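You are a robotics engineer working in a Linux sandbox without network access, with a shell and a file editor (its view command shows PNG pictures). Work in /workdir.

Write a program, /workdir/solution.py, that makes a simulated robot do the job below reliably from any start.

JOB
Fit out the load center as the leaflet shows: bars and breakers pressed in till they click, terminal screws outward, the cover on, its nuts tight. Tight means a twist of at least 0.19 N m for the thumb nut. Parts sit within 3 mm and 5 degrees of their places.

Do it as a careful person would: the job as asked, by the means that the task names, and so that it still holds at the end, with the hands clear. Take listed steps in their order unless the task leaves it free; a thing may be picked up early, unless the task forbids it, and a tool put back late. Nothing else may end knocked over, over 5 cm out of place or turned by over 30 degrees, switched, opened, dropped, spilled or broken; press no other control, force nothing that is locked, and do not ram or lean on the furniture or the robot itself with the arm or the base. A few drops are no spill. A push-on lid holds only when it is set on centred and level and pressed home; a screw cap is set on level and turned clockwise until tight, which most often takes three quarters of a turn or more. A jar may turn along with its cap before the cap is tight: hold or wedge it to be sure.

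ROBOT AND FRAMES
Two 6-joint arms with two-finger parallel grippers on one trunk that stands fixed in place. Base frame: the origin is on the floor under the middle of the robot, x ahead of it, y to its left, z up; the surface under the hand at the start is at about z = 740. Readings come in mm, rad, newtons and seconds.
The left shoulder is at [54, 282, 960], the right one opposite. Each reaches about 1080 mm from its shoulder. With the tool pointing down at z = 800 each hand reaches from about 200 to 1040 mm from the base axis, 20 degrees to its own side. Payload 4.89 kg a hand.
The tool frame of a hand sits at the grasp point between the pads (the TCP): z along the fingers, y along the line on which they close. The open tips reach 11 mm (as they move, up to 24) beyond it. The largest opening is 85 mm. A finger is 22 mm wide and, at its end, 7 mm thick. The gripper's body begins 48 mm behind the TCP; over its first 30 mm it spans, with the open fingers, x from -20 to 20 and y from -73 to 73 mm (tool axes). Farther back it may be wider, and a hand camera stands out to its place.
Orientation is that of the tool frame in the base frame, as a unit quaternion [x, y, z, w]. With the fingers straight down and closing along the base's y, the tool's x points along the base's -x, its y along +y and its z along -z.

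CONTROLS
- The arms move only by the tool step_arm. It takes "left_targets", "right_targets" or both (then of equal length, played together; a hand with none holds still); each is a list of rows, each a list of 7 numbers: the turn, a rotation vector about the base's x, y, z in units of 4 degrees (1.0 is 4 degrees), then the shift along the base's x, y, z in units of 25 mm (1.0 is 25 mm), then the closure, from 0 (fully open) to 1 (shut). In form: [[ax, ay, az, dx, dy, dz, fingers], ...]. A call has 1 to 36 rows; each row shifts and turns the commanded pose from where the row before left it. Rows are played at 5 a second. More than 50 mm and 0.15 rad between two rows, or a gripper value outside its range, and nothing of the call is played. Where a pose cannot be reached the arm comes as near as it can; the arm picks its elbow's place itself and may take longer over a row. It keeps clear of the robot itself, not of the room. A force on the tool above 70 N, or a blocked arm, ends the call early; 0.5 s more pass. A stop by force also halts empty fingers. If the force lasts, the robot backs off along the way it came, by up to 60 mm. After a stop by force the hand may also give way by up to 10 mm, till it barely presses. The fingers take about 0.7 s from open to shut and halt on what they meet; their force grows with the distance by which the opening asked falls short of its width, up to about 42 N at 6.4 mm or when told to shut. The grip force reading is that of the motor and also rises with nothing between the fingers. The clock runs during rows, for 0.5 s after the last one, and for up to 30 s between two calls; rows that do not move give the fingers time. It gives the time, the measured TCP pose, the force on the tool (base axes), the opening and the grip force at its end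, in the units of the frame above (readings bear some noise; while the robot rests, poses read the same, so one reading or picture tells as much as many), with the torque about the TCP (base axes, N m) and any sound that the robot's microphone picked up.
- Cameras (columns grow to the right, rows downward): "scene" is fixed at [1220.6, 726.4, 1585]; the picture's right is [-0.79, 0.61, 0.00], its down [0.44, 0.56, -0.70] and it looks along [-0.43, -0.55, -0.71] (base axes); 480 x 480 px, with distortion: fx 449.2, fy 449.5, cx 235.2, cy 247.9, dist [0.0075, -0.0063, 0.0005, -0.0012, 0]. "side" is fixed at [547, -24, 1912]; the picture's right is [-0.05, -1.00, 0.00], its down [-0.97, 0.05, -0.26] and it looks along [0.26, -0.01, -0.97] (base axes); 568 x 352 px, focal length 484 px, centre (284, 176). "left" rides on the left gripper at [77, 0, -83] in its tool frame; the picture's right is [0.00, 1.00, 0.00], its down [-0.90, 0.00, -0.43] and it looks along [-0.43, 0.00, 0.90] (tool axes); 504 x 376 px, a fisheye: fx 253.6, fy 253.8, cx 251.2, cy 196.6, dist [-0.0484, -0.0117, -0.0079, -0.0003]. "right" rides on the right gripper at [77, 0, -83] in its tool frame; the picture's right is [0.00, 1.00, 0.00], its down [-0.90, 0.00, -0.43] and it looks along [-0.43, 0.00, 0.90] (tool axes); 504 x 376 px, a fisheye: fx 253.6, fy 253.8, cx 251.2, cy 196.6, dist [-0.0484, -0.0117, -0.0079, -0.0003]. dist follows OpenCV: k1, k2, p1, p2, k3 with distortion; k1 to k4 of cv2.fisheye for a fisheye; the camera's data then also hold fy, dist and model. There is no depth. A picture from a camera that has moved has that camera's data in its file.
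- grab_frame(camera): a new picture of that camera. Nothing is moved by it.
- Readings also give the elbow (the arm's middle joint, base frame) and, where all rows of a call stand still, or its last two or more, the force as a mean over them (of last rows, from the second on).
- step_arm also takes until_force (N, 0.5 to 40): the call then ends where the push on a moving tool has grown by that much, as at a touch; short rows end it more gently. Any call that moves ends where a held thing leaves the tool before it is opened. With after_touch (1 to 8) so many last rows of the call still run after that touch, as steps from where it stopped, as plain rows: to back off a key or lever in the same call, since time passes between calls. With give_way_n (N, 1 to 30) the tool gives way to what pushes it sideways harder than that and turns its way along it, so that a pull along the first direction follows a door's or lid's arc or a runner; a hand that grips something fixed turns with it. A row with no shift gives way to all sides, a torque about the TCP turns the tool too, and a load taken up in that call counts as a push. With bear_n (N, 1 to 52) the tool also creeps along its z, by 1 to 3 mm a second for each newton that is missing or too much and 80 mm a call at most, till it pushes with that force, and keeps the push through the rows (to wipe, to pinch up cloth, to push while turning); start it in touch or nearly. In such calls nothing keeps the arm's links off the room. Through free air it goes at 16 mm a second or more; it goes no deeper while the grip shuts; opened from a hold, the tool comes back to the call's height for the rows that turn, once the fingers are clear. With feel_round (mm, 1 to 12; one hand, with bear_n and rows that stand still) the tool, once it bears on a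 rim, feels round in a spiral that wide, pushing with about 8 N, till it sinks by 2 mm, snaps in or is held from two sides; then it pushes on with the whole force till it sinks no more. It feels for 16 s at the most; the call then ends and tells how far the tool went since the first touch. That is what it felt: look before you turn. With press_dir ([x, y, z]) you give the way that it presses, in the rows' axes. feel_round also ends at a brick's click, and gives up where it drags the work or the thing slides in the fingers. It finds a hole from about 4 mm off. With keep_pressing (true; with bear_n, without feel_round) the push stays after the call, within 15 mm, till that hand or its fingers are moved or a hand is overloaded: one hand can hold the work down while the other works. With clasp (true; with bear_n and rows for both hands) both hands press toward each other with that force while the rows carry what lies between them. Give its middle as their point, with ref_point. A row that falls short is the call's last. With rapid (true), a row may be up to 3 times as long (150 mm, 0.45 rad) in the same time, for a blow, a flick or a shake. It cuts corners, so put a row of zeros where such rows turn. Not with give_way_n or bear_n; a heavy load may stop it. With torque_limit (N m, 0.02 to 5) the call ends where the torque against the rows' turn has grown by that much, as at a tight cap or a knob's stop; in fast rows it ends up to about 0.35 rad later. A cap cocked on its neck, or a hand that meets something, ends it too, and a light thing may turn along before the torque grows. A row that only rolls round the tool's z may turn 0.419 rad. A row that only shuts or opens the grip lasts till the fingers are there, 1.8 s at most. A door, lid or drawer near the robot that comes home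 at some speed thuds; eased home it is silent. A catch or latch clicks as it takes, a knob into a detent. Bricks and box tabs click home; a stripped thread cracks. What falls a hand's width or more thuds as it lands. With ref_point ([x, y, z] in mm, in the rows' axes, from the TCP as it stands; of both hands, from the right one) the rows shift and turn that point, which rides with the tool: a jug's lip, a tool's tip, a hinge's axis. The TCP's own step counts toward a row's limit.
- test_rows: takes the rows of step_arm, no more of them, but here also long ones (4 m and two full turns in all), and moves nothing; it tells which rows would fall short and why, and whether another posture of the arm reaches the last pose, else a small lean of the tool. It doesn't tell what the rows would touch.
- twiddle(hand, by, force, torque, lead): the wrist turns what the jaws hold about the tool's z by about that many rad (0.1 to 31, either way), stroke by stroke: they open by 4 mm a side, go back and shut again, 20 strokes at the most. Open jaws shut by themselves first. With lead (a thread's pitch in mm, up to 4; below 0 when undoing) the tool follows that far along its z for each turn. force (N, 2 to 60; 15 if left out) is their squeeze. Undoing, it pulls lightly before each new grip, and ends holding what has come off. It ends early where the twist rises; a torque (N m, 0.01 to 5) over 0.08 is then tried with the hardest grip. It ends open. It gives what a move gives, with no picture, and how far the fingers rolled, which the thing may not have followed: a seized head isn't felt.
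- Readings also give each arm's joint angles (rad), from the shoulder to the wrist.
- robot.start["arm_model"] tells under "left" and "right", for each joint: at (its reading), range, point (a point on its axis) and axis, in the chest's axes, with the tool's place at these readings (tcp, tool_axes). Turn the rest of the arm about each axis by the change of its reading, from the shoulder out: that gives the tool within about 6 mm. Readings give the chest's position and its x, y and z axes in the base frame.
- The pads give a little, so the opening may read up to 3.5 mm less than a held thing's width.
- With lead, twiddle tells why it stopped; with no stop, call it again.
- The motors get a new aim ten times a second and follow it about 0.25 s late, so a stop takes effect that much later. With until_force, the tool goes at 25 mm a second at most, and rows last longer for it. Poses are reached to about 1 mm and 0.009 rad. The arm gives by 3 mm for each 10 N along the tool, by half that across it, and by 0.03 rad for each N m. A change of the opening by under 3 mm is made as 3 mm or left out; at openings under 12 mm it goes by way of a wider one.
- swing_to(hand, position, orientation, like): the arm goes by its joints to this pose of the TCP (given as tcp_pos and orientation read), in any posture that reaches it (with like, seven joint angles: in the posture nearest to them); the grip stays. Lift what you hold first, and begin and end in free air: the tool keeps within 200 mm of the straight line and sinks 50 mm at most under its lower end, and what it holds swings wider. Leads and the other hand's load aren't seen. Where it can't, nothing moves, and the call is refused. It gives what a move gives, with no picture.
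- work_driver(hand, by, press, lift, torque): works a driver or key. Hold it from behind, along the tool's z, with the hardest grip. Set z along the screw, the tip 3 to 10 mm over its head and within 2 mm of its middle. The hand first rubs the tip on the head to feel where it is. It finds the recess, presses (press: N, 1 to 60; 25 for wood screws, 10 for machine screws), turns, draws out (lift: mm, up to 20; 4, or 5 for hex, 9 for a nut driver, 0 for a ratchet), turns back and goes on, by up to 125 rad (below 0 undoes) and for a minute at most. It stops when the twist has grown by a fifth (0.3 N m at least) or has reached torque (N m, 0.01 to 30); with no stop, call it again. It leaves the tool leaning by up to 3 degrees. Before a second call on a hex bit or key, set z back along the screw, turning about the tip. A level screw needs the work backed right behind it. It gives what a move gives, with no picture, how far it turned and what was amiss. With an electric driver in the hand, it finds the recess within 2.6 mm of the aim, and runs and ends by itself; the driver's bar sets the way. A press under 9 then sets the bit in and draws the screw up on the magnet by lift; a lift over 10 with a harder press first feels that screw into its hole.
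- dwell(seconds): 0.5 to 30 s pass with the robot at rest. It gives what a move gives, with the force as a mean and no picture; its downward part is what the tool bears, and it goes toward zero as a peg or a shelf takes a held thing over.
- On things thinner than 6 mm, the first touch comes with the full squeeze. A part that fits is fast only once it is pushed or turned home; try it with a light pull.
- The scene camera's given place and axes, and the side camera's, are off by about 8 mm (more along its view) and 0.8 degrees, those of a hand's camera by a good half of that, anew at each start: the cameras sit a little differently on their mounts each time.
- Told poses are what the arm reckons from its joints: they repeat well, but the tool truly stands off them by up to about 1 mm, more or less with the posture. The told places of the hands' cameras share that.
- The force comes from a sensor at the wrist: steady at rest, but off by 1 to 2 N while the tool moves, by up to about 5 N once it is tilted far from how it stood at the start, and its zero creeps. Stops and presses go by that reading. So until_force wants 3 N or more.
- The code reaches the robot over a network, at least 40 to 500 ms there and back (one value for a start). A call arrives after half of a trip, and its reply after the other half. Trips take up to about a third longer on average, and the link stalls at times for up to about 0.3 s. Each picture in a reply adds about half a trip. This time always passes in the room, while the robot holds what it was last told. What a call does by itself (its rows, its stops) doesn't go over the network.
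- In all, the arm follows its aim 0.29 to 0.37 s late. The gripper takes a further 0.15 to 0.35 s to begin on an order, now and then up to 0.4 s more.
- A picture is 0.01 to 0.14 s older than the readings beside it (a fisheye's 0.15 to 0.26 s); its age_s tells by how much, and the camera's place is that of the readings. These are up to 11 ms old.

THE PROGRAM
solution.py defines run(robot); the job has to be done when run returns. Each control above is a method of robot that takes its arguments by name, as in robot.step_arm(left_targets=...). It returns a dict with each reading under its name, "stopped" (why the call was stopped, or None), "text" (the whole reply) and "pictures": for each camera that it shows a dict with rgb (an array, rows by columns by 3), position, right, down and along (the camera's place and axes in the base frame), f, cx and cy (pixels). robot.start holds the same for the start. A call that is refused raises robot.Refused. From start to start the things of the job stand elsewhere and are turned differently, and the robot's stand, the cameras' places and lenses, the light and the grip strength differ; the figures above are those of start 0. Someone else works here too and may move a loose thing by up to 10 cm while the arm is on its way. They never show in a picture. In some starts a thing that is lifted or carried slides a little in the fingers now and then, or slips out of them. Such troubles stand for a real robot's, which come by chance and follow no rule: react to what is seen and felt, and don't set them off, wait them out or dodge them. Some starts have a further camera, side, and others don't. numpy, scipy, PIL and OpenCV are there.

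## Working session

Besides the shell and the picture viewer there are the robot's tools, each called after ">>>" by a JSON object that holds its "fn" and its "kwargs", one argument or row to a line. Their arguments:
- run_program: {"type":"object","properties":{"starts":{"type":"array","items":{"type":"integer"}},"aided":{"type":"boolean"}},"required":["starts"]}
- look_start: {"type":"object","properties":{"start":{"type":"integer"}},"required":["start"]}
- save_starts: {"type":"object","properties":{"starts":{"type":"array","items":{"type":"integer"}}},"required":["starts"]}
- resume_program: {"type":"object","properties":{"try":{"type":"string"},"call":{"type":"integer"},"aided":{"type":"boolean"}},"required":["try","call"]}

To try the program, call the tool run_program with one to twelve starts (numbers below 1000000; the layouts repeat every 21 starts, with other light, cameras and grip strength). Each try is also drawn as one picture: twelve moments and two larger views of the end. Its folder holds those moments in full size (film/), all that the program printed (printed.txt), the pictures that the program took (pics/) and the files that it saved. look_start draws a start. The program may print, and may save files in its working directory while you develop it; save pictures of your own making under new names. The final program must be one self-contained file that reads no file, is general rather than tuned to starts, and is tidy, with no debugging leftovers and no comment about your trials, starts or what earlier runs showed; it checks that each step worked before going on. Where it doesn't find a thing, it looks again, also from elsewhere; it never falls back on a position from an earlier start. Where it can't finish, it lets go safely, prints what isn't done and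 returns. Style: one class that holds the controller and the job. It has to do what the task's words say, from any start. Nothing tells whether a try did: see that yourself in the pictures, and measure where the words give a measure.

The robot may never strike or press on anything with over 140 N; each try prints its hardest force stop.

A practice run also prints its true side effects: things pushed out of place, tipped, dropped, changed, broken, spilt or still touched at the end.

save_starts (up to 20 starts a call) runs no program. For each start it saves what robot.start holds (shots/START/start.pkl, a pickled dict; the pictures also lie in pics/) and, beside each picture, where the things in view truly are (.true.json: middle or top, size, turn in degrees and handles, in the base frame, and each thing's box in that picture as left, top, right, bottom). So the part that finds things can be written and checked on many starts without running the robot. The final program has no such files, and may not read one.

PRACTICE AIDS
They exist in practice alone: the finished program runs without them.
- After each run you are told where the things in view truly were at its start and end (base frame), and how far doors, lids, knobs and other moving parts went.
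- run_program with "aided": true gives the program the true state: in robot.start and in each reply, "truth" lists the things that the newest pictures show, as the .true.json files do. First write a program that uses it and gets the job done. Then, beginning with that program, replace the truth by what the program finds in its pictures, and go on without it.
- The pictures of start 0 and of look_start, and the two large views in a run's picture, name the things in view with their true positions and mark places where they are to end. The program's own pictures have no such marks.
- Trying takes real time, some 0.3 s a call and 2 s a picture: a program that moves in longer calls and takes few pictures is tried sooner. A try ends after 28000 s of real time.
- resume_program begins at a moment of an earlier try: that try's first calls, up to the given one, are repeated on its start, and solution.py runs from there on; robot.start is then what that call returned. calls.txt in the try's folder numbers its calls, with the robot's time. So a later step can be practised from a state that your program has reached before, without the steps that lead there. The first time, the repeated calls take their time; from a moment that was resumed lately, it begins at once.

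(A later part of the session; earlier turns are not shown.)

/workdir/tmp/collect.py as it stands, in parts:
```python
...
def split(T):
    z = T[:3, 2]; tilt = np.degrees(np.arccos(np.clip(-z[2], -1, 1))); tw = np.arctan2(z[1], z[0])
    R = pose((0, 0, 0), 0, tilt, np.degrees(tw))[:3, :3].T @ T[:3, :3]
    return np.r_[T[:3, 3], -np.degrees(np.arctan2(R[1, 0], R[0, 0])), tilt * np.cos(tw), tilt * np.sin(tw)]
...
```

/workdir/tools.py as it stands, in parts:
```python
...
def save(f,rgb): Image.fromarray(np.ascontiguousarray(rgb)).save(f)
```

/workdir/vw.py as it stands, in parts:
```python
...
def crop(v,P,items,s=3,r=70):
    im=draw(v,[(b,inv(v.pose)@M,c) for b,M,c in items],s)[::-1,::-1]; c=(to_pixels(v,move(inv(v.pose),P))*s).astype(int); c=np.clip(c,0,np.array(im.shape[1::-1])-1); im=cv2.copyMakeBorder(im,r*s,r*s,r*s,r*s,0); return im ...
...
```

>>> {"fn": "run_program", "kwargs": {
  "starts": [20,39,40,2103,3154,4211,5262,6313,7364,8415,9466,10517]
}}

```text
start 20: the program ran to its end; ended at 2123 s after 690 calls; force stops 0; side effects: none; picture: runs/025_start20/film.png
truly, at the start (base frame, mm): panel cover middle [690.0, 390.0, 759.0], turned -106.0 degrees; double breaker middle [996.0, -135.0, 773.0], turned -92.0 degrees; branch breaker middle [939.0, -262.0, 773.0], turned -107.0 degrees; branch breaker middle [724.0, -342.0, 773.0], turned -88.0 degrees; branch breaker middle [957.0, -339.0, 773.0], turned -64.0 degrees; branch breaker middle [624.0, -140.0, 773.0], turned -85.0 degrees; branch breaker middle [611.0, -362.0, 773.0], turned -98.0 degrees; branch breaker middle [837.0, -287.0, 773.0], turned -67.0 degrees; double breaker middle [1061.0, -354.0, 773.0], turned -55.0 degrees; branch breaker middle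 [637.0, -225.0, 773.0], turned -53.0 degrees; branch breaker middle [856.0, -374.0, 773.0], turned -64.0 degrees; main breaker middle [1063.0, -252.0, 773.0], turned -94.0 degrees; neutral bar middle [894.0, 259.0, 750.0], turned -6.0 degrees; ground bar middle [905.0, 458.0, 750.0], turned -20.0 degrees; thumb nut middle [952.0, 268.0, 747.0], turned -83.0 degrees; thumb nut middle [1007.0, 163.0, 747.0], turned -105.0 degrees
truly, at the end (base frame, mm): panel cover middle [820.0, -1.0, 821.0], turned -90.0 degrees; double breaker middle [779.0, 0.0, 787.0], turned 90.0 degrees; branch breaker middle [779.0, 65.0, 787.0], turned 90.0 degrees; branch breaker middle [779.0, -66.0, 787.0], turned 90.0 degrees; branch breaker middle [779.0, -39.0, 787.0], turned 90.0 degrees; branch breaker middle [861.0, 13.0, 787.0], turned -90.0 degrees; branch breaker middle [779.0, 39.0, 787.0], turned 90.0 degrees; branch breaker middle [861.0, -39.0, 787.0], turned -90.0 degrees; double breaker middle [861.0, 52.0, 787.0], turned -90.0 degrees; branch breaker middle [861.0, -13.0, 787.0], turned -90.0 degrees; branch breaker middle [861.0, -66.0, 787.0], turned -90.0 degrees; main breaker middle [820.0, 122.0, 787.0], turned -90.0 degrees; neutral bar middle [820.0, -106.0, 781.0], turned 90.0 degrees; ground bar middle [820.0, -142.0, 781.0], turned 90.0 degrees; thumb nut middle [723.0, 152.0, 812.0], turned -118.0 degrees; thumb nut middle [917.0, 152.0, 812.0], turned -133.0 degrees

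start 39: the program ran to its end; ended at 1963 s after 672 calls; force stops 0; side effects: none; picture: runs/025_start39/film.png
truly, at the start (base frame, mm): panel cover middle [668.0, 393.0, 759.0], turned -98.0 degrees; double breaker middle [966.0, -240.0, 773.0], turned -107.0 degrees; branch breaker middle [843.0, -298.0, 773.0], turned -81.0 degrees; branch breaker middle [710.0, -353.0, 773.0], turned -82.0 degrees; branch breaker middle [875.0, -438.0, 773.0], turned -99.0 degrees; branch breaker middle [625.0, -137.0, 773.0], turned -88.0 degrees; branch breaker middle [601.0, -320.0, 773.0], turned -95.0 degrees; branch breaker middle [756.0, -241.0, 773.0], turned -87.0 degrees; double breaker middle [977.0, -443.0, 773.0], turned -110.0 degrees; branch breaker middle [629.0, -264.0, 773.0], turned -78.0 degrees; branch breaker middle [855.0, -364.0, 773.0], turned -82.0 degrees; main breaker middle [950.0, -354.0, 773.0], turned -92.0 degrees; neutral bar middle [843.0, 282.0, 750.0], turned 17.0 degrees; ground bar middle [962.0, 272.0, 750.0], turned 16.0 degrees; thumb nut middle [1029.0, 207.0, 747.0], turned -112.0 degrees; thumb nut middle [1001.0, 158.0, 747.0], turned -104.0 degrees
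truly, at the end (base frame, mm): panel cover middle [819.0, 0.0, 821.0], turned -90.0 degrees; double breaker middle [861.0, 52.0, 787.0], turned -90.0 degrees; branch breaker middle [779.0, 65.0, 787.0], turned 90.0 degrees; branch breaker middle [779.0, -66.0, 787.0], turned 90.0 degrees; branch breaker middle [779.0, -39.0, 787.0], turned 90.0 degrees; branch breaker middle [861.0, 13.0, 787.0], turned -90.0 degrees; branch breaker middle [779.0, 39.0, 787.0], turned 90.0 degrees; branch breaker middle [861.0, -39.0, 787.0], turned -90.0 degrees; double breaker middle [779.0, 0.0, 787.0], turned 90.0 degrees; branch breaker middle [861.0, -13.0, 787.0], turned -90.0 degrees; branch breaker middle [861.0, -66.0, 787.0], turned -90.0 degrees; main breaker middle [820.0, 122.0, 787.0], turned -90.0 degrees; neutral bar middle [820.0, -106.0, 781.0], turned 90.0 degrees; ground bar middle [820.0, -142.0, 781.0], turned 90.0 degrees; thumb nut middle [917.0, 152.0, 812.0], turned -146.0 degrees; thumb nut middle [723.0, -152.0, 812.0], turned -127.0 degrees

start 40: the program ran to its end; ended at 2007 s after 649 calls; force stops 0; side effects: none; picture: runs/025_start40/film.png
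truly, at the start (base frame, mm): panel cover middle [690.0, 385.0, 759.0], turned -106.0 degrees; double breaker middle [951.0, -211.0, 773.0], turned -74.0 degrees; branch breaker middle [847.0, -292.0, 773.0], turned -102.0 degrees; branch breaker middle [635.0, -252.0, 773.0], turned -80.0 degrees; branch breaker middle [832.0, -400.0, 773.0], turned -90.0 degrees; branch breaker middle [748.0, -243.0, 773.0], turned -86.0 degrees; branch breaker middle [710.0, -425.0, 773.0], turned -120.0 degrees; branch breaker middle [845.0, -236.0, 773.0], turned -87.0 degrees; double breaker middle [874.0, -468.0, 773.0], turned -92.0 degrees; branch breaker middle [749.0, -330.0, 773.0], turned -106.0 degrees; branch breaker middle [857.0, -351.0, 773.0], turned -93.0 degrees; main breaker middle [962.0, -341.0, 773.0], turned -75.0 degrees; neutral bar middle [937.0, 280.0, 750.0], turned -33.0 degrees; ground bar middle [1077.0, 278.0, 750.0], turned 30.0 degrees; thumb nut middle [998.0, 105.0, 747.0], turned -111.0 degrees; thumb nut middle [1009.0, 272.0, 747.0], turned -79.0 degrees
truly, at the end (base frame, mm): panel cover middle [821.0, -1.0, 821.0], turned -90.0 degrees; double breaker middle [779.0, 0.0, 787.0], turned 90.0 degrees; branch breaker middle [861.0, -66.0, 787.0], turned -90.0 degrees; branch breaker middle [861.0, -13.0, 787.0], turned -90.0 degrees; branch breaker middle [779.0, -39.0, 787.0], turned 90.0 degrees; branch breaker middle [861.0, 13.0, 787.0], turned -90.0 degrees; branch breaker middle [779.0, 39.0, 787.0], turned 90.0 degrees; branch breaker middle [861.0, -39.0, 787.0], turned -90.0 degrees; double breaker middle [861.0, 52.0, 787.0], turned -90.0 degrees; branch breaker middle [779.0, -66.0, 787.0], turned 90.0 degrees; branch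 breaker middle [779.0, 65.0, 787.0], turned 90.0 degrees; main breaker middle [820.0, 122.0, 787.0], turned -90.0 degrees; neutral bar middle [820.0, -106.0, 781.0], turned -90.0 degrees; ground bar middle [820.0, -142.0, 781.0], turned 90.0 degrees; thumb nut middle [723.0, -152.0, 812.0], turned 61.0 degrees; thumb nut middle [917.0, 152.0, 812.0], turned -106.0 degrees

start 2103: the program ran to its end; ended at 2149 s after 774 calls; force stops 0; side effects: none; picture: runs/025_start2103/film.png
truly, at the start (base frame, mm): panel cover middle [772.0, 421.0, 759.0], turned -90.0 degrees; double breaker middle [1022.0, -218.0, 773.0], turned -54.0 degrees; branch breaker middle [845.0, -304.0, 773.0], turned -97.0 degrees; branch breaker middle [624.0, -261.0, 773.0], turned -75.0 degrees; branch breaker middle [866.0, -424.0, 773.0], turned -81.0 degrees; branch breaker middle [729.0, -217.0, 773.0], turned -86.0 degrees; branch breaker middle [698.0, -425.0, 773.0], turned -55.0 degrees; branch breaker middle [893.0, -223.0, 773.0], turned -110.0 degrees; double breaker middle [1021.0, -398.0, 773.0], turned -82.0 degrees; branch breaker middle [745.0, -317.0, 773.0], turned -79.0 degrees; branch breaker middle [843.0, -363.0, 773.0], turned -108.0 degrees; main breaker middle [1029.0, -316.0, 773.0], turned -90.0 degrees; neutral bar middle [949.0, 254.0, 750.0], turned -14.0 degrees; ground bar middle [975.0, 446.0, 750.0], turned 2.0 degrees; thumb nut middle [1011.0, 142.0, 747.0], turned -117.0 degrees; thumb nut middle [1012.0, 226.0, 747.0], turned -100.0 degrees
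truly, at the end (base frame, mm): panel cover middle [820.0, 0.0, 821.0], turned -90.0 degrees; double breaker middle [779.0, 0.0, 787.0], turned 90.0 degrees; branch breaker middle [779.0, 65.0, 787.0], turned 91.0 degrees; branch breaker middle [779.0, 39.0, 787.0], turned 90.0 degrees; branch breaker middle [861.0, -39.0, 787.0], turned -89.0 degrees; branch breaker middle [861.0, 13.0, 787.0], turned -89.0 degrees; branch breaker middle [861.0, -13.0, 787.0], turned -90.0 degrees; branch breaker middle [779.0, -39.0, 787.0], turned 90.0 degrees; double breaker middle [861.0, 52.0, 787.0], turned -90.0 degrees; branch breaker middle [779.0, -66.0, 787.0], turned 90.0 degrees; branch breaker middle [861.0, -66.0, 787.0], turned -90.0 degrees; main breaker middle [820.0, 122.0, 787.0], turned -90.0 degrees; neutral bar middle [820.0, -106.0, 781.0], turned 90.0 degrees; ground bar middle [820.0, -142.0, 781.0], turned 90.0 degrees; thumb nut middle [917.0, 152.0, 812.0], turned 40.0 degrees; thumb nut middle [917.0, -152.0, 812.0], turned -131.0 degrees

start 3154: the program ran to its end; ended at 1977 s after 713 calls; force stops 0; side effects: none; picture: runs/025_start3154/film.png
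truly, at the start (base frame, mm): panel cover middle [756.0, 425.0, 759.0], turned -109.0 degrees; double breaker middle [1004.0, -154.0, 773.0], turned -92.0 degrees; branch breaker middle [882.0, -300.0, 773.0], turned -102.0 degrees; branch breaker middle [639.0, -321.0, 773.0], turned -61.0 degrees; branch breaker middle [837.0, -398.0, 773.0], turned -95.0 degrees; branch breaker middle [618.0, -189.0, 773.0], turned -82.0 degrees; branch breaker middle [668.0, -400.0, 773.0], turned -124.0 degrees; branch breaker middle [774.0, -246.0, 773.0], turned -74.0 degrees; double breaker middle [949.0, -430.0, 773.0], turned -74.0 degrees; branch breaker middle [665.0, -260.0, 773.0], turned -95.0 degrees; branch breaker middle [845.0, -352.0, 773.0], turned -90.0 degrees; main breaker middle [1033.0, -304.0, 773.0], turned -57.0 degrees; neutral bar middle [953.0, 247.0, 750.0], turned 9.0 degrees; ground bar middle [970.0, 373.0, 750.0], turned -3.0 degrees; thumb nut middle [996.0, 147.0, 747.0], turned -112.0 degrees; thumb nut middle [1011.0, 270.0, 747.0], turned -105.0 degrees
truly, at the end (base frame, mm): panel cover middle [821.0, -1.0, 821.0], turned -90.0 degrees; double breaker middle [779.0, 0.0, 787.0], turned 90.0 degrees; branch breaker middle [779.0, 65.0, 787.0], turned 90.0 degrees; branch breaker middle [861.0, -13.0, 787.0], turned -90.0 degrees; branch breaker middle [779.0, -39.0, 787.0], turned 89.0 degrees; branch breaker middle [861.0, 13.0, 787.0], turned -90.0 degrees; branch breaker middle [779.0, 39.0, 787.0], turned 90.0 degrees; branch breaker middle [861.0, -39.0, 787.0], turned -90.0 degrees; double breaker middle [861.0, 52.0, 787.0], turned -90.0 degrees; branch breaker middle [779.0, -66.0, 787.0], turned 90.0 degrees; branch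 breaker middle [861.0, -66.0, 787.0], turned -90.0 degrees; main breaker middle [820.0, 122.0, 787.0], turned -90.0 degrees; neutral bar middle [820.0, -106.0, 781.0], turned 90.0 degrees; ground bar middle [820.0, -142.0, 781.0], turned 90.0 degrees; thumb nut middle [917.0, 152.0, 812.0], turned 14.0 degrees; thumb nut middle [917.0, -152.0, 812.0], turned -159.0 degrees

start 4211: the program ran to its end; ended at 1797 s after 656 calls; force stops 0; side effects: none; picture: runs/025_start4211/film.png
truly, at the start (base frame, mm): panel cover middle [697.0, 415.0, 759.0], turned -100.0 degrees; double breaker middle [963.0, -232.0, 773.0], turned -89.0 degrees; branch breaker middle [840.0, -302.0, 773.0], turned -105.0 degrees; branch breaker middle [618.0, -279.0, 773.0], turned -120.0 degrees; branch breaker middle [840.0, -398.0, 773.0], turned -90.0 degrees; branch breaker middle [713.0, -202.0, 773.0], turned -101.0 degrees; branch breaker middle [656.0, -417.0, 773.0], turned -68.0 degrees; branch breaker middle [831.0, -223.0, 773.0], turned -82.0 degrees; double breaker middle [827.0, -470.0, 773.0], turned -75.0 degrees; branch breaker middle [724.0, -265.0, 773.0], turned -108.0 degrees; branch breaker middle [831.0, -352.0, 773.0], turned -90.0 degrees; main breaker middle [956.0, -373.0, 773.0], turned -98.0 degrees; neutral bar middle [932.0, 274.0, 750.0], turned -36.0 degrees; ground bar middle [965.0, 388.0, 750.0], turned -11.0 degrees; thumb nut middle [1014.0, 190.0, 747.0], turned -61.0 degrees; thumb nut middle [1024.0, 274.0, 747.0], turned -74.0 degrees
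truly, at the end (base frame, mm): panel cover middle [820.0, -1.0, 821.0], turned -90.0 degrees; double breaker middle [779.0, 0.0, 787.0], turned 90.0 degrees; branch breaker middle [861.0, -66.0, 787.0], turned -89.0 degrees; branch breaker middle [861.0, -13.0, 787.0], turned -90.0 degrees; branch breaker middle [861.0, -39.0, 787.0], turned -90.0 degrees; branch breaker middle [861.0, 13.0, 787.0], turned -90.0 degrees; branch breaker middle [779.0, 39.0, 787.0], turned 91.0 degrees; branch breaker middle [779.0, -39.0, 787.0], turned 90.0 degrees; double breaker middle [861.0, 52.0, 787.0], turned -90.0 degrees; branch breaker middle [779.0, -66.0, 787.0], turned 90.0 degrees; branch breaker middle [779.0, 65.0, 787.0], turned 90.0 degrees; main breaker middle [820.0, 122.0, 787.0], turned -90.0 degrees; neutral bar middle [820.0, -106.0, 781.0], turned -90.0 degrees; ground bar middle [820.0, -142.0, 781.0], turned 91.0 degrees; thumb nut middle [917.0, 152.0, 812.0], turned 132.0 degrees; thumb nut middle [917.0, -152.0, 812.0], turned -103.0 degrees

start 5262: the program ran to its end; ended at 2032 s after 723 calls; force stops 0; side effects: none; picture: runs/025_start5262/film.png
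truly, at the start (base frame, mm): panel cover middle [674.0, 364.0, 759.0], turned -94.0 degrees; double breaker middle [1034.0, -200.0, 773.0], turned -69.0 degrees; branch breaker middle [851.0, -297.0, 773.0], turned -97.0 degrees; branch breaker middle [620.0, -312.0, 773.0], turned -69.0 degrees; branch breaker middle [955.0, -411.0, 773.0], turned -72.0 degrees; branch breaker middle [697.0, -228.0, 773.0], turned -68.0 degrees; branch breaker middle [848.0, -457.0, 773.0], turned -92.0 degrees; branch breaker middle [843.0, -230.0, 773.0], turned -85.0 degrees; double breaker middle [1056.0, -350.0, 773.0], turned -116.0 degrees; branch breaker middle [741.0, -345.0, 773.0], turned -95.0 degrees; branch breaker middle [854.0, -372.0, 773.0], turned -102.0 degrees; main breaker middle [952.0, -281.0, 773.0], turned -86.0 degrees; neutral bar middle [925.0, 250.0, 750.0], turned 28.0 degrees; ground bar middle [848.0, 304.0, 750.0], turned -9.0 degrees; thumb nut middle [1021.0, 122.0, 747.0], turned -116.0 degrees; thumb nut middle [1031.0, 189.0, 747.0], turned -93.0 degrees
truly, at the end (base frame, mm): panel cover middle [821.0, -1.0, 821.0], turned -90.0 degrees; double breaker middle [861.0, 52.0, 787.0], turned -90.0 degrees; branch breaker middle [861.0, -66.0, 787.0], turned -90.0 degrees; branch breaker middle [861.0, -13.0, 787.0], turned -90.0 degrees; branch breaker middle [861.0, -39.0, 787.0], turned -90.0 degrees; branch breaker middle [861.0, 13.0, 787.0], turned -89.0 degrees; branch breaker middle [779.0, -66.0, 787.0], turned 90.0 degrees; branch breaker middle [779.0, -39.0, 787.0], turned 90.0 degrees; double breaker middle [779.0, 0.0, 787.0], turned 90.0 degrees; branch breaker middle [779.0, 39.0, 787.0], turned 91.0 degrees; branch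 breaker middle [779.0, 65.0, 787.0], turned 90.0 degrees; main breaker middle [820.0, 122.0, 787.0], turned -90.0 degrees; neutral bar middle [820.0, -106.0, 781.0], turned 90.0 degrees; ground bar middle [820.0, -142.0, 781.0], turned 90.0 degrees; thumb nut middle [723.0, -152.0, 812.0], turned -74.0 degrees; thumb nut middle [917.0, 152.0, 812.0], turned -131.0 degrees

start 6313: the program ran to its end; ended at 1859 s after 647 calls; force stops 0; side effects: none; picture: runs/025_start6313/film.png
truly, at the start (base frame, mm): panel cover middle [680.0, 369.0, 759.0], turned -82.0 degrees; double breaker middle [938.0, -227.0, 773.0], turned -88.0 degrees; branch breaker middle [845.0, -298.0, 773.0], turned -93.0 degrees; branch breaker middle [645.0, -360.0, 773.0], turned -103.0 degrees; branch breaker middle [916.0, -447.0, 773.0], turned -119.0 degrees; branch breaker middle [667.0, -196.0, 773.0], turned -109.0 degrees; branch breaker middle [696.0, -438.0, 773.0], turned -110.0 degrees; branch breaker middle [793.0, -225.0, 773.0], turned -86.0 degrees; double breaker middle [1053.0, -386.0, 773.0], turned -107.0 degrees; branch breaker middle [648.0, -291.0, 773.0], turned -102.0 degrees; branch breaker middle [882.0, -386.0, 773.0], turned -95.0 degrees; main breaker middle [951.0, -311.0, 773.0], turned -98.0 degrees; neutral bar middle [934.0, 245.0, 750.0], turned 6.0 degrees; ground bar middle [1075.0, 399.0, 750.0], turned -14.0 degrees; thumb nut middle [991.0, 159.0, 747.0], turned -82.0 degrees; thumb nut middle [996.0, 245.0, 747.0], turned -76.0 degrees
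truly, at the end (base frame, mm): panel cover middle [819.0, -1.0, 821.0], turned -90.0 degrees; double breaker middle [861.0, 52.0, 787.0], turned -90.0 degrees; branch breaker middle [861.0, -66.0, 787.0], turned -90.0 degrees; branch breaker middle [779.0, 39.0, 787.0], turned 90.0 degrees; branch breaker middle [779.0, -39.0, 787.0], turned 90.0 degrees; branch breaker middle [861.0, 13.0, 787.0], turned -90.0 degrees; branch breaker middle [779.0, -66.0, 787.0], turned 90.0 degrees; branch breaker middle [861.0, -39.0, 787.0], turned -90.0 degrees; double breaker middle [779.0, 0.0, 787.0], turned 90.0 degrees; branch breaker middle [861.0, -13.0, 787.0], turned -90.0 degrees; branch breaker middle [779.0, 65.0, 787.0], turned 90.0 degrees; main breaker middle [820.0, 122.0, 787.0], turned -90.0 degrees; neutral bar middle [820.0, -106.0, 781.0], turned -90.0 degrees; ground bar middle [820.0, -142.0, 781.0], turned 90.0 degrees; thumb nut middle [917.0, 152.0, 812.0], turned 126.0 degrees; thumb nut middle [917.0, -152.0, 812.0], turned -109.0 degrees

start 7364: the program ran to its end; ended at 2160 s after 692 calls; force stops 0; side effects: none; picture: runs/025_start7364/film.png
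truly, at the start (base frame, mm): panel cover middle [752.0, 418.0, 759.0], turned -98.0 degrees; double breaker middle [977.0, -217.0, 773.0], turned -104.0 degrees; branch breaker middle [867.0, -293.0, 773.0], turned -78.0 degrees; branch breaker middle [614.0, -276.0, 773.0], turned -109.0 degrees; branch breaker middle [839.0, -433.0, 773.0], turned -73.0 degrees; branch breaker middle [681.0, -217.0, 773.0], turned -101.0 degrees; branch breaker middle [661.0, -371.0, 773.0], turned -116.0 degrees; branch breaker middle [811.0, -231.0, 773.0], turned -89.0 degrees; double breaker middle [951.0, -405.0, 773.0], turned -90.0 degrees; branch breaker middle [709.0, -271.0, 773.0], turned -90.0 degrees; branch breaker middle [841.0, -371.0, 773.0], turned -90.0 degrees; main breaker middle [989.0, -323.0, 773.0], turned -77.0 degrees; neutral bar middle [969.0, 186.0, 750.0], turned -8.0 degrees; ground bar middle [948.0, 356.0, 750.0], turned -2.0 degrees; thumb nut middle [924.0, 211.0, 747.0], turned -87.0 degrees; thumb nut middle [1088.0, 246.0, 747.0], turned -108.0 degrees
truly, at the end (base frame, mm): panel cover middle [821.0, -1.0, 821.0], turned -90.0 degrees; double breaker middle [779.0, 0.0, 787.0], turned 90.0 degrees; branch breaker middle [779.0, 65.0, 787.0], turned 90.0 degrees; branch breaker middle [861.0, -13.0, 787.0], turned -90.0 degrees; branch breaker middle [861.0, -39.0, 787.0], turned -90.0 degrees; branch breaker middle [861.0, 13.0, 787.0], turned -90.0 degrees; branch breaker middle [779.0, 39.0, 787.0], turned 90.0 degrees; branch breaker middle [779.0, -39.0, 787.0], turned 90.0 degrees; double breaker middle [861.0, 52.0, 787.0], turned -90.0 degrees; branch breaker middle [779.0, -66.0, 787.0], turned 90.0 degrees; branch breaker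 middle [861.0, -66.0, 787.0], turned -90.0 degrees; main breaker middle [820.0, 122.0, 787.0], turned -90.0 degrees; neutral bar middle [820.0, -106.0, 781.0], turned 90.0 degrees; ground bar middle [820.0, -142.0, 781.0], turned 90.0 degrees; thumb nut middle [723.0, 152.0, 812.0], turned -169.0 degrees; thumb nut middle [723.0, -152.0, 812.0], turned -154.0 degrees

start 8415: the program ran to its end; ended at 2538 s after 869 calls; force stops 0; side effects: none; picture: runs/025_start8415/film.png
truly, at the start (base frame, mm): panel cover middle [697.0, 381.0, 759.0], turned -97.0 degrees; double breaker middle [972.0, -209.0, 773.0], turned -62.0 degrees; branch breaker middle [833.0, -290.0, 773.0], turned -91.0 degrees; branch breaker middle [636.0, -321.0, 773.0], turned -76.0 degrees; branch breaker middle [844.0, -450.0, 773.0], turned -121.0 degrees; branch breaker middle [725.0, -223.0, 773.0], turned -102.0 degrees; branch breaker middle [721.0, -425.0, 773.0], turned -123.0 degrees; branch breaker middle [833.0, -236.0, 773.0], turned -110.0 degrees; double breaker middle [948.0, -422.0, 773.0], turned -120.0 degrees; branch breaker middle [744.0, -340.0, 773.0], turned -94.0 degrees; branch breaker middle [837.0, -381.0, 773.0], turned -78.0 degrees; main breaker middle [967.0, -327.0, 773.0], turned -86.0 degrees; neutral bar middle [887.0, 290.0, 750.0], turned -4.0 degrees; ground bar middle [939.0, 376.0, 750.0], turned -3.0 degrees; thumb nut middle [993.0, 141.0, 747.0], turned -59.0 degrees; thumb nut middle [1020.0, 217.0, 747.0], turned -54.0 degrees
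truly, at the end (base frame, mm): panel cover middle [820.0, -1.0, 821.0], turned -90.0 degrees; double breaker middle [779.0, 0.0, 787.0], turned 90.0 degrees; branch breaker middle [861.0, -66.0, 787.0], turned -90.0 degrees; branch breaker middle [861.0, -13.0, 787.0], turned -90.0 degrees; branch breaker middle [861.0, -39.0, 787.0], turned -90.0 degrees; branch breaker middle [861.0, 13.0, 787.0], turned -90.0 degrees; branch breaker middle [779.0, -66.0, 787.0], turned 90.0 degrees; branch breaker middle [779.0, -39.0, 787.0], turned 90.0 degrees; double breaker middle [861.0, 52.0, 787.0], turned -90.0 degrees; branch breaker middle [779.0, 39.0, 787.0], turned 90.0 degrees; branch breaker middle [779.0, 65.0, 787.0], turned 90.0 degrees; main breaker middle [820.0, 122.0, 787.0], turned -90.0 degrees; neutral bar middle [820.0, -106.0, 781.0], turned -90.0 degrees; ground bar middle [820.0, -142.0, 781.0], turned 90.0 degrees; thumb nut middle [723.0, -152.0, 812.0], turned 26.0 degrees; thumb nut middle [917.0, 152.0, 812.0], turned -105.0 degrees
The blue breaker has slipped out of the fingers.
The cover has slipped out of the fingers.
The thumb nut has slipped out of the fingers.

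start 9466: the program ran to its end; ended at 2401 s after 863 calls; force stops 0; side effects: none; picture: runs/025_start9466/film.png
truly, at the start (base frame, mm): panel cover middle [700.0, 399.0, 759.0], turned -98.0 degrees; double breaker middle [993.0, -212.0, 773.0], turned -84.0 degrees; branch breaker middle [863.0, -290.0, 773.0], turned -82.0 degrees; branch breaker middle [657.0, -348.0, 773.0], turned -81.0 degrees; branch breaker middle [827.0, -453.0, 773.0], turned -97.0 degrees; branch breaker middle [655.0, -207.0, 773.0], turned -119.0 degrees; branch breaker middle [725.0, -410.0, 773.0], turned -99.0 degrees; branch breaker middle [755.0, -241.0, 773.0], turned -116.0 degrees; double breaker middle [945.0, -445.0, 773.0], turned -84.0 degrees; branch breaker middle [660.0, -278.0, 773.0], turned -76.0 degrees; branch breaker middle [852.0, -385.0, 773.0], turned -89.0 degrees; main breaker middle [979.0, -291.0, 773.0], turned -97.0 degrees; neutral bar middle [959.0, 283.0, 750.0], turned -1.0 degrees; ground bar middle [917.0, 385.0, 750.0], turned -10.0 degrees; thumb nut middle [1002.0, 212.0, 747.0], turned -124.0 degrees; thumb nut middle [1026.0, 261.0, 747.0], turned -78.0 degrees
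truly, at the end (base frame, mm): panel cover middle [821.0, 0.0, 821.0], turned -90.0 degrees; double breaker middle [779.0, 0.0, 787.0], turned 90.0 degrees; branch breaker middle [779.0, 65.0, 787.0], turned 90.0 degrees; branch breaker middle [861.0, -13.0, 787.0], turned -89.0 degrees; branch breaker middle [779.0, -39.0, 787.0], turned 90.0 degrees; branch breaker middle [861.0, -66.0, 787.0], turned -90.0 degrees; branch breaker middle [779.0, -66.0, 787.0], turned 91.0 degrees; branch breaker middle [861.0, -39.0, 787.0], turned -90.0 degrees; double breaker middle [861.0, 52.0, 787.0], turned -90.0 degrees; branch breaker middle [779.0, 39.0, 787.0], turned 90.0 degrees; branch breaker middle [861.0, 13.0, 787.0], turned -90.0 degrees; main breaker middle [820.0, 122.0, 787.0], turned -90.0 degrees; neutral bar middle [820.0, -106.0, 781.0], turned 90.0 degrees; ground bar middle [820.0, -142.0, 781.0], turned -90.0 degrees; thumb nut middle [723.0, -152.0, 812.0], turned 176.0 degrees; thumb nut middle [917.0, 152.0, 812.0], turned -114.0 degrees
The yellow breaker has slipped out of the fingers.
The yellow breaker has slipped out of the fingers.
The yellow breaker has slipped out of the fingers.

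start 10517: the program ran to its end; ended at 2059 s after 660 calls; force stops 0; side effects: none; picture: runs/025_start10517/film.png
truly, at the start (base frame, mm): panel cover middle [705.0, 414.0, 759.0], turned -87.0 degrees; double breaker middle [1015.0, -224.0, 773.0], turned -70.0 degrees; branch breaker middle [836.0, -284.0, 773.0], turned -90.0 degrees; branch breaker middle [657.0, -343.0, 773.0], turned -98.0 degrees; branch breaker middle [847.0, -412.0, 773.0], turned -96.0 degrees; branch breaker middle [703.0, -208.0, 773.0], turned -94.0 degrees; branch breaker middle [721.0, -417.0, 773.0], turned -82.0 degrees; branch breaker middle [909.0, -230.0, 773.0], turned -74.0 degrees; double breaker middle [961.0, -425.0, 773.0], turned -103.0 degrees; branch breaker middle [609.0, -210.0, 773.0], turned -61.0 degrees; branch breaker middle [755.0, -346.0, 773.0], turned -78.0 degrees; main breaker middle [950.0, -340.0, 773.0], turned -110.0 degrees; neutral bar middle [927.0, 279.0, 750.0], turned 18.0 degrees; ground bar middle [960.0, 453.0, 750.0], turned 12.0 degrees; thumb nut middle [991.0, 171.0, 747.0], turned -61.0 degrees; thumb nut middle [1006.0, 223.0, 747.0], turned -79.0 degrees
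truly, at the end (base frame, mm): panel cover middle [820.0, 0.0, 821.0], turned -90.0 degrees; double breaker middle [779.0, 0.0, 787.0], turned 90.0 degrees; branch breaker middle [779.0, 65.0, 787.0], turned 90.0 degrees; branch breaker middle [779.0, -66.0, 787.0], turned 90.0 degrees; branch breaker middle [861.0, -39.0, 787.0], turned -89.0 degrees; branch breaker middle [861.0, -66.0, 787.0], turned -90.0 degrees; branch breaker middle [779.0, 39.0, 787.0], turned 90.0 degrees; branch breaker middle [779.0, -39.0, 787.0], turned 90.0 degrees; double breaker middle [861.0, 52.0, 787.0], turned -90.0 degrees; branch breaker middle [861.0, -13.0, 787.0], turned -90.0 degrees; branch breaker middle [861.0, 13.0, 787.0], turned -90.0 degrees; main breaker middle [820.0, 122.0, 787.0], turned -90.0 degrees; neutral bar middle [820.0, -106.0, 781.0], turned 91.0 degrees; ground bar middle [820.0, -142.0, 781.0], turned 91.0 degrees; thumb nut middle [723.0, -152.0, 812.0], turned -8.0 degrees; thumb nut middle [917.0, 152.0, 812.0], turned -54.0 degrees
```

```bash
cd /workdir; kill $(cat tmp/mon.pid) 2>/dev/null; md5sum solution.py; wc -l solution.py; ls runs | tail -15; ls runs/025_start20 runs/025_start20/film | head -50
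```

```text
72c86f88e9346106d62dcbe153a93785  solution.py
1514 solution.py
024_start17
024_start18
024_start19
025_start10517
025_start20
025_start2103
025_start3154
025_start39
025_start40
025_start4211
025_start5262
025_start6313
025_start7364
025_start8415
025_start9466
runs/025_start20:
calls.txt
film
film.png
pics
printed.txt
solution.py

runs/025_start20/film:
00_0s.png
01_56s.png
02_98s.png
03_163s.png
04_313s.png
05_435s.png
06_666s.png
07_873s.png
08_1078s.png
09_1367s.png
10_1727s.png
11_2123s.png
```

View /workdir/runs/025_start20/film.png

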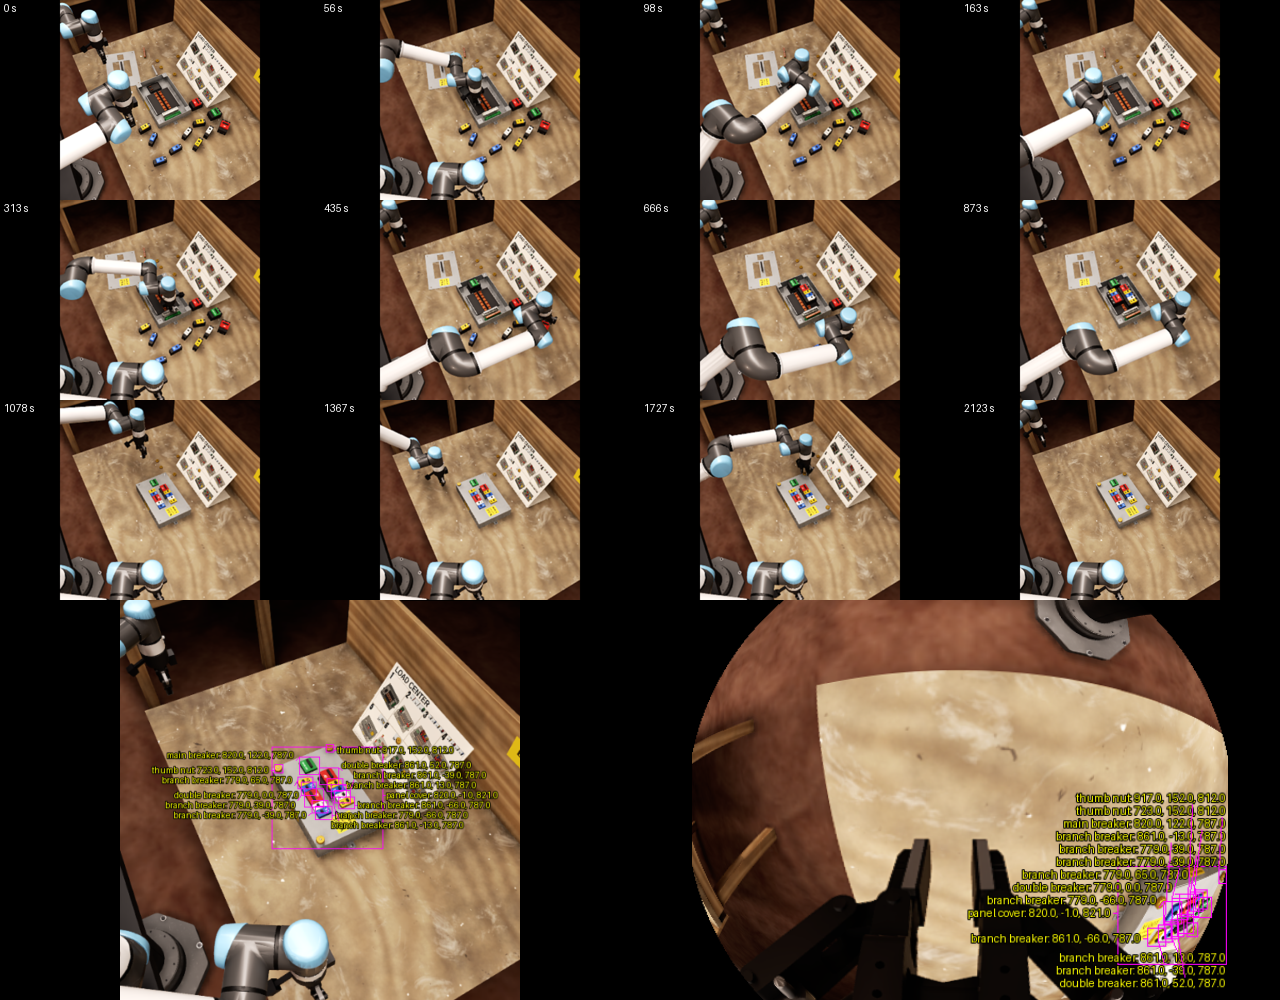

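```bash
cd /workdir; for d in runs/025_*; do echo "== $d"; cat $d/printed.txt | tail -8; ls $d/pics | tail -4; done; python3 -c "
from PIL import Image
print(Image.open('runs/025_start20/film.png').size, Image.open('runs/025_start20/film/11_2123s.png').size)"
```

```text
== runs/025_start10517
683_left.json
683_left.png
700_left.json
700_left.png
== runs/025_start20
700_left.json
700_left.png
717_left.json
717_left.png
== runs/025_start2103
751_left.json
751_left.png
766_left.json
766_left.png
== runs/025_start3154
737_left.json
737_left.png
752_left.json
752_left.png
== runs/025_start39
692_left.json
692_left.png
709_left.json
709_left.png
== runs/025_start40
671_left.json
671_left.png
688_left.json
688_left.png
== runs/025_start4211
675_left.json
675_left.png
690_left.json
690_left.png
== runs/025_start5262
744_left.json
744_left.png
761_left.json
761_left.png
== runs/025_start6313
670_left.json
670_left.png
685_left.json
685_left.png
== runs/025_start7364
716_left.json
716_left.png
731_left.json
731_left.png
== runs/025_start8415
The blue breaker has slipped out of the fingers.
The cover has slipped out of the fingers.
The thumb nut has slipped out of the fingers.
894_left.json
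894_left.png
912_left.json
912_left.png
== runs/025_start9466
The yellow breaker has slipped out of the fingers.
The yellow breaker has slipped out of the fingers.
The yellow breaker has slipped out of the fingers.
878_left.json
878_left.png
893_left.json
893_left.png
(1280, 1000) (640, 400)
```

```bash
cd /workdir; cat > tmp/endmont.py <<'E'
import glob, numpy as np, cv2
from PIL import Image, ImageDraw
ds=sorted(glob.glob('runs/025_*'))
tiles=[]
for d in ds:
    f=sorted(glob.glob(d+'/film/*.png'))[-1]
    im=np.array(Image.open(f).convert('RGB'))
    hsv=cv2.cvtColor(im,cv2.COLOR_RGB2HSV)
    m=(hsv[...,0]>45)&(hsv[...,0]<80)&(hsv[...,1]>110)&(hsv[...,2]>50)
    n,lab,st,c=cv2.connectedComponentsWithStats(m.astype(np.uint8))
    k=1+np.argmax(st[1:,4]) if n>1 else 0
    cx,cy=c[k]
    t=Image.fromarray(im).crop((int(cx-100),int(cy-100),int(cx+100),int(cy+100))).resize((500,500),Image.LANCZOS)
    ImageDraw.Draw(t).text((4,4),d.split('start')[1],fill=(255,255,0))
    tiles.append(t)
for j in range(2):
    M=Image.new('RGB',(1500,1000))
    for i,t in enumerate(tiles[6*j:6*j+6]): M.paste(t,((i%3)*500,(i//3)*500))
    M.save(f'tmp/end025_{j}.png')
E
python3 tmp/endmont.py
```

```text
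(no output)
```

View /workdir/tmp/end025_0.png

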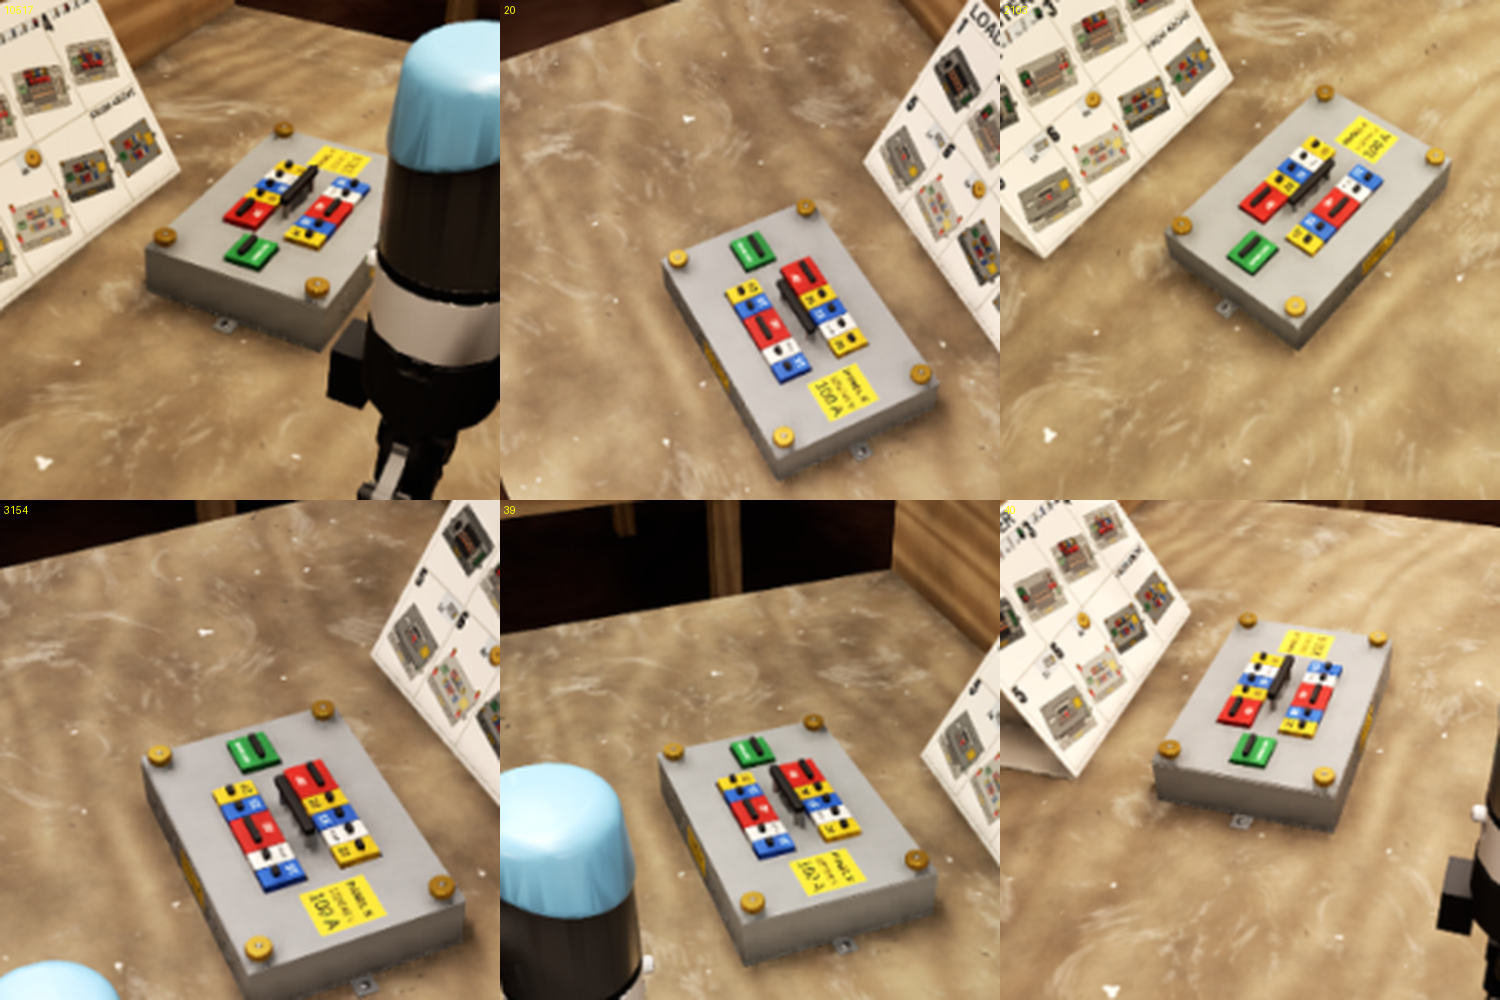

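View /workdir/tmp/end025_1.png

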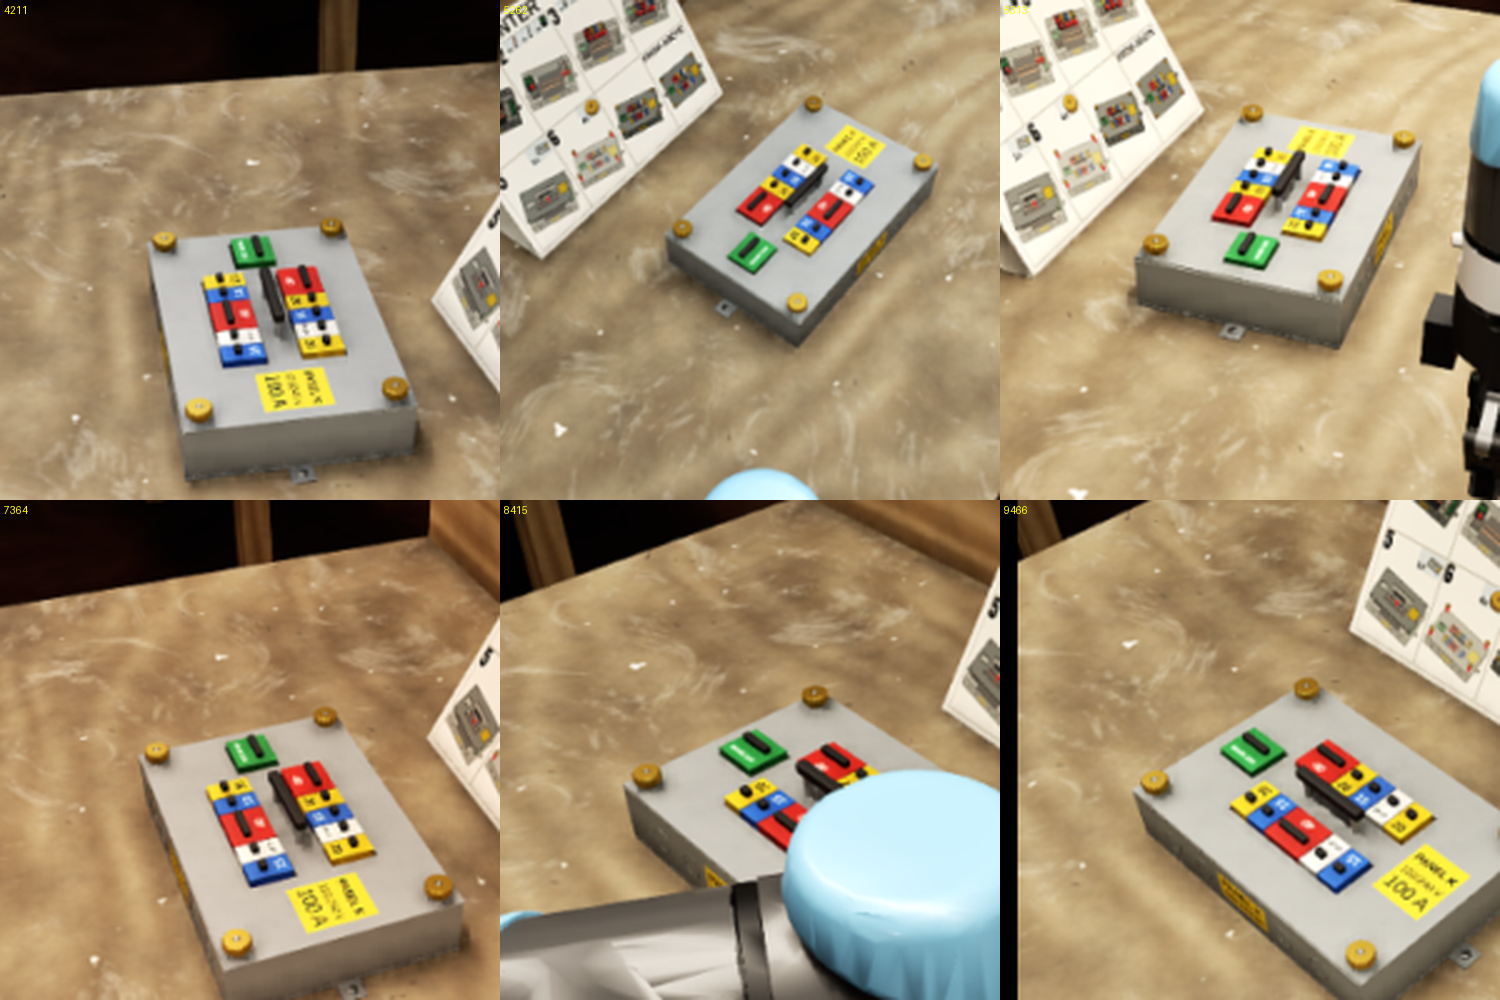

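```bash
cd /workdir; cat > tmp/endm2.py <<'E'
import glob
from PIL import Image, ImageDraw
M=Image.new('RGB',(504*3,376*3))
for r,s in enumerate(['10517','8415','9466']):
    fs=sorted(glob.glob(f'runs/025_start{s}/pics/*.png'))[-3:]
    for c,f in enumerate(fs):
        t=Image.open(f).convert('RGB'); ImageDraw.Draw(t).text((4,4),s+' '+f.split('/')[-1],fill=(255,255,0))
        M.paste(t,(c*504,r*376))
M.save('tmp/end025_2.png')
E
python3 tmp/endm2.py; for s in 10517 8415 9466; do echo == $s; grep -n -i "twiddle" runs/025_start$s/calls.txt | tail -14 | cut -c1-260; tail -3 runs/025_start$s/calls.txt | cut -c1-200; done
```

```text
== 10517
530:530 1201.1 s twiddle
531:531 1263.6 s twiddle
532:532 1298.2 s twiddle
572:572 1454.4 s twiddle
573:573 1517.0 s twiddle
574:574 1552.2 s twiddle
612:612 1696.5 s twiddle
613:613 1759.2 s twiddle
614:614 1794.5 s twiddle
651:651 1943.4 s twiddle
652:652 2006.8 s twiddle
653:653 2041.5 s twiddle
658 2053.0 s step_arm
659 2057.7 s step_arm
660 2059.3 s step_arm
== 8415
706:706 1575.4 s twiddle
707:707 1640.8 s twiddle
708:708 1687.4 s twiddle
746:746 1835.5 s twiddle
747:747 1899.8 s twiddle
748:748 1934.8 s twiddle
809:809 2134.2 s twiddle
810:810 2199.2 s twiddle
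811:811 2235.2 s twiddle
860:860 2419.7 s twiddle
861:861 2485.8 s twiddle
862:862 2521.1 s twiddle
867 2531.9 s step_arm
868 2536.5 s step_arm
869 2538.0 s step_arm
== 9466
724:724 1548.2 s twiddle
725:725 1611.7 s twiddle
726:726 1647.1 s twiddle
764:764 1794.3 s twiddle
765:765 1858.4 s twiddle
766:766 1894.3 s twiddle
802:802 2031.2 s twiddle
803:803 2096.3 s twiddle
804:804 2133.8 s twiddle
854:854 2285.6 s twiddle
855:855 2349.4 s twiddle
856:856 2385.2 s twiddle
861 2395.5 s step_arm
862 2399.9 s step_arm
863 2401.4 s step_arm
```

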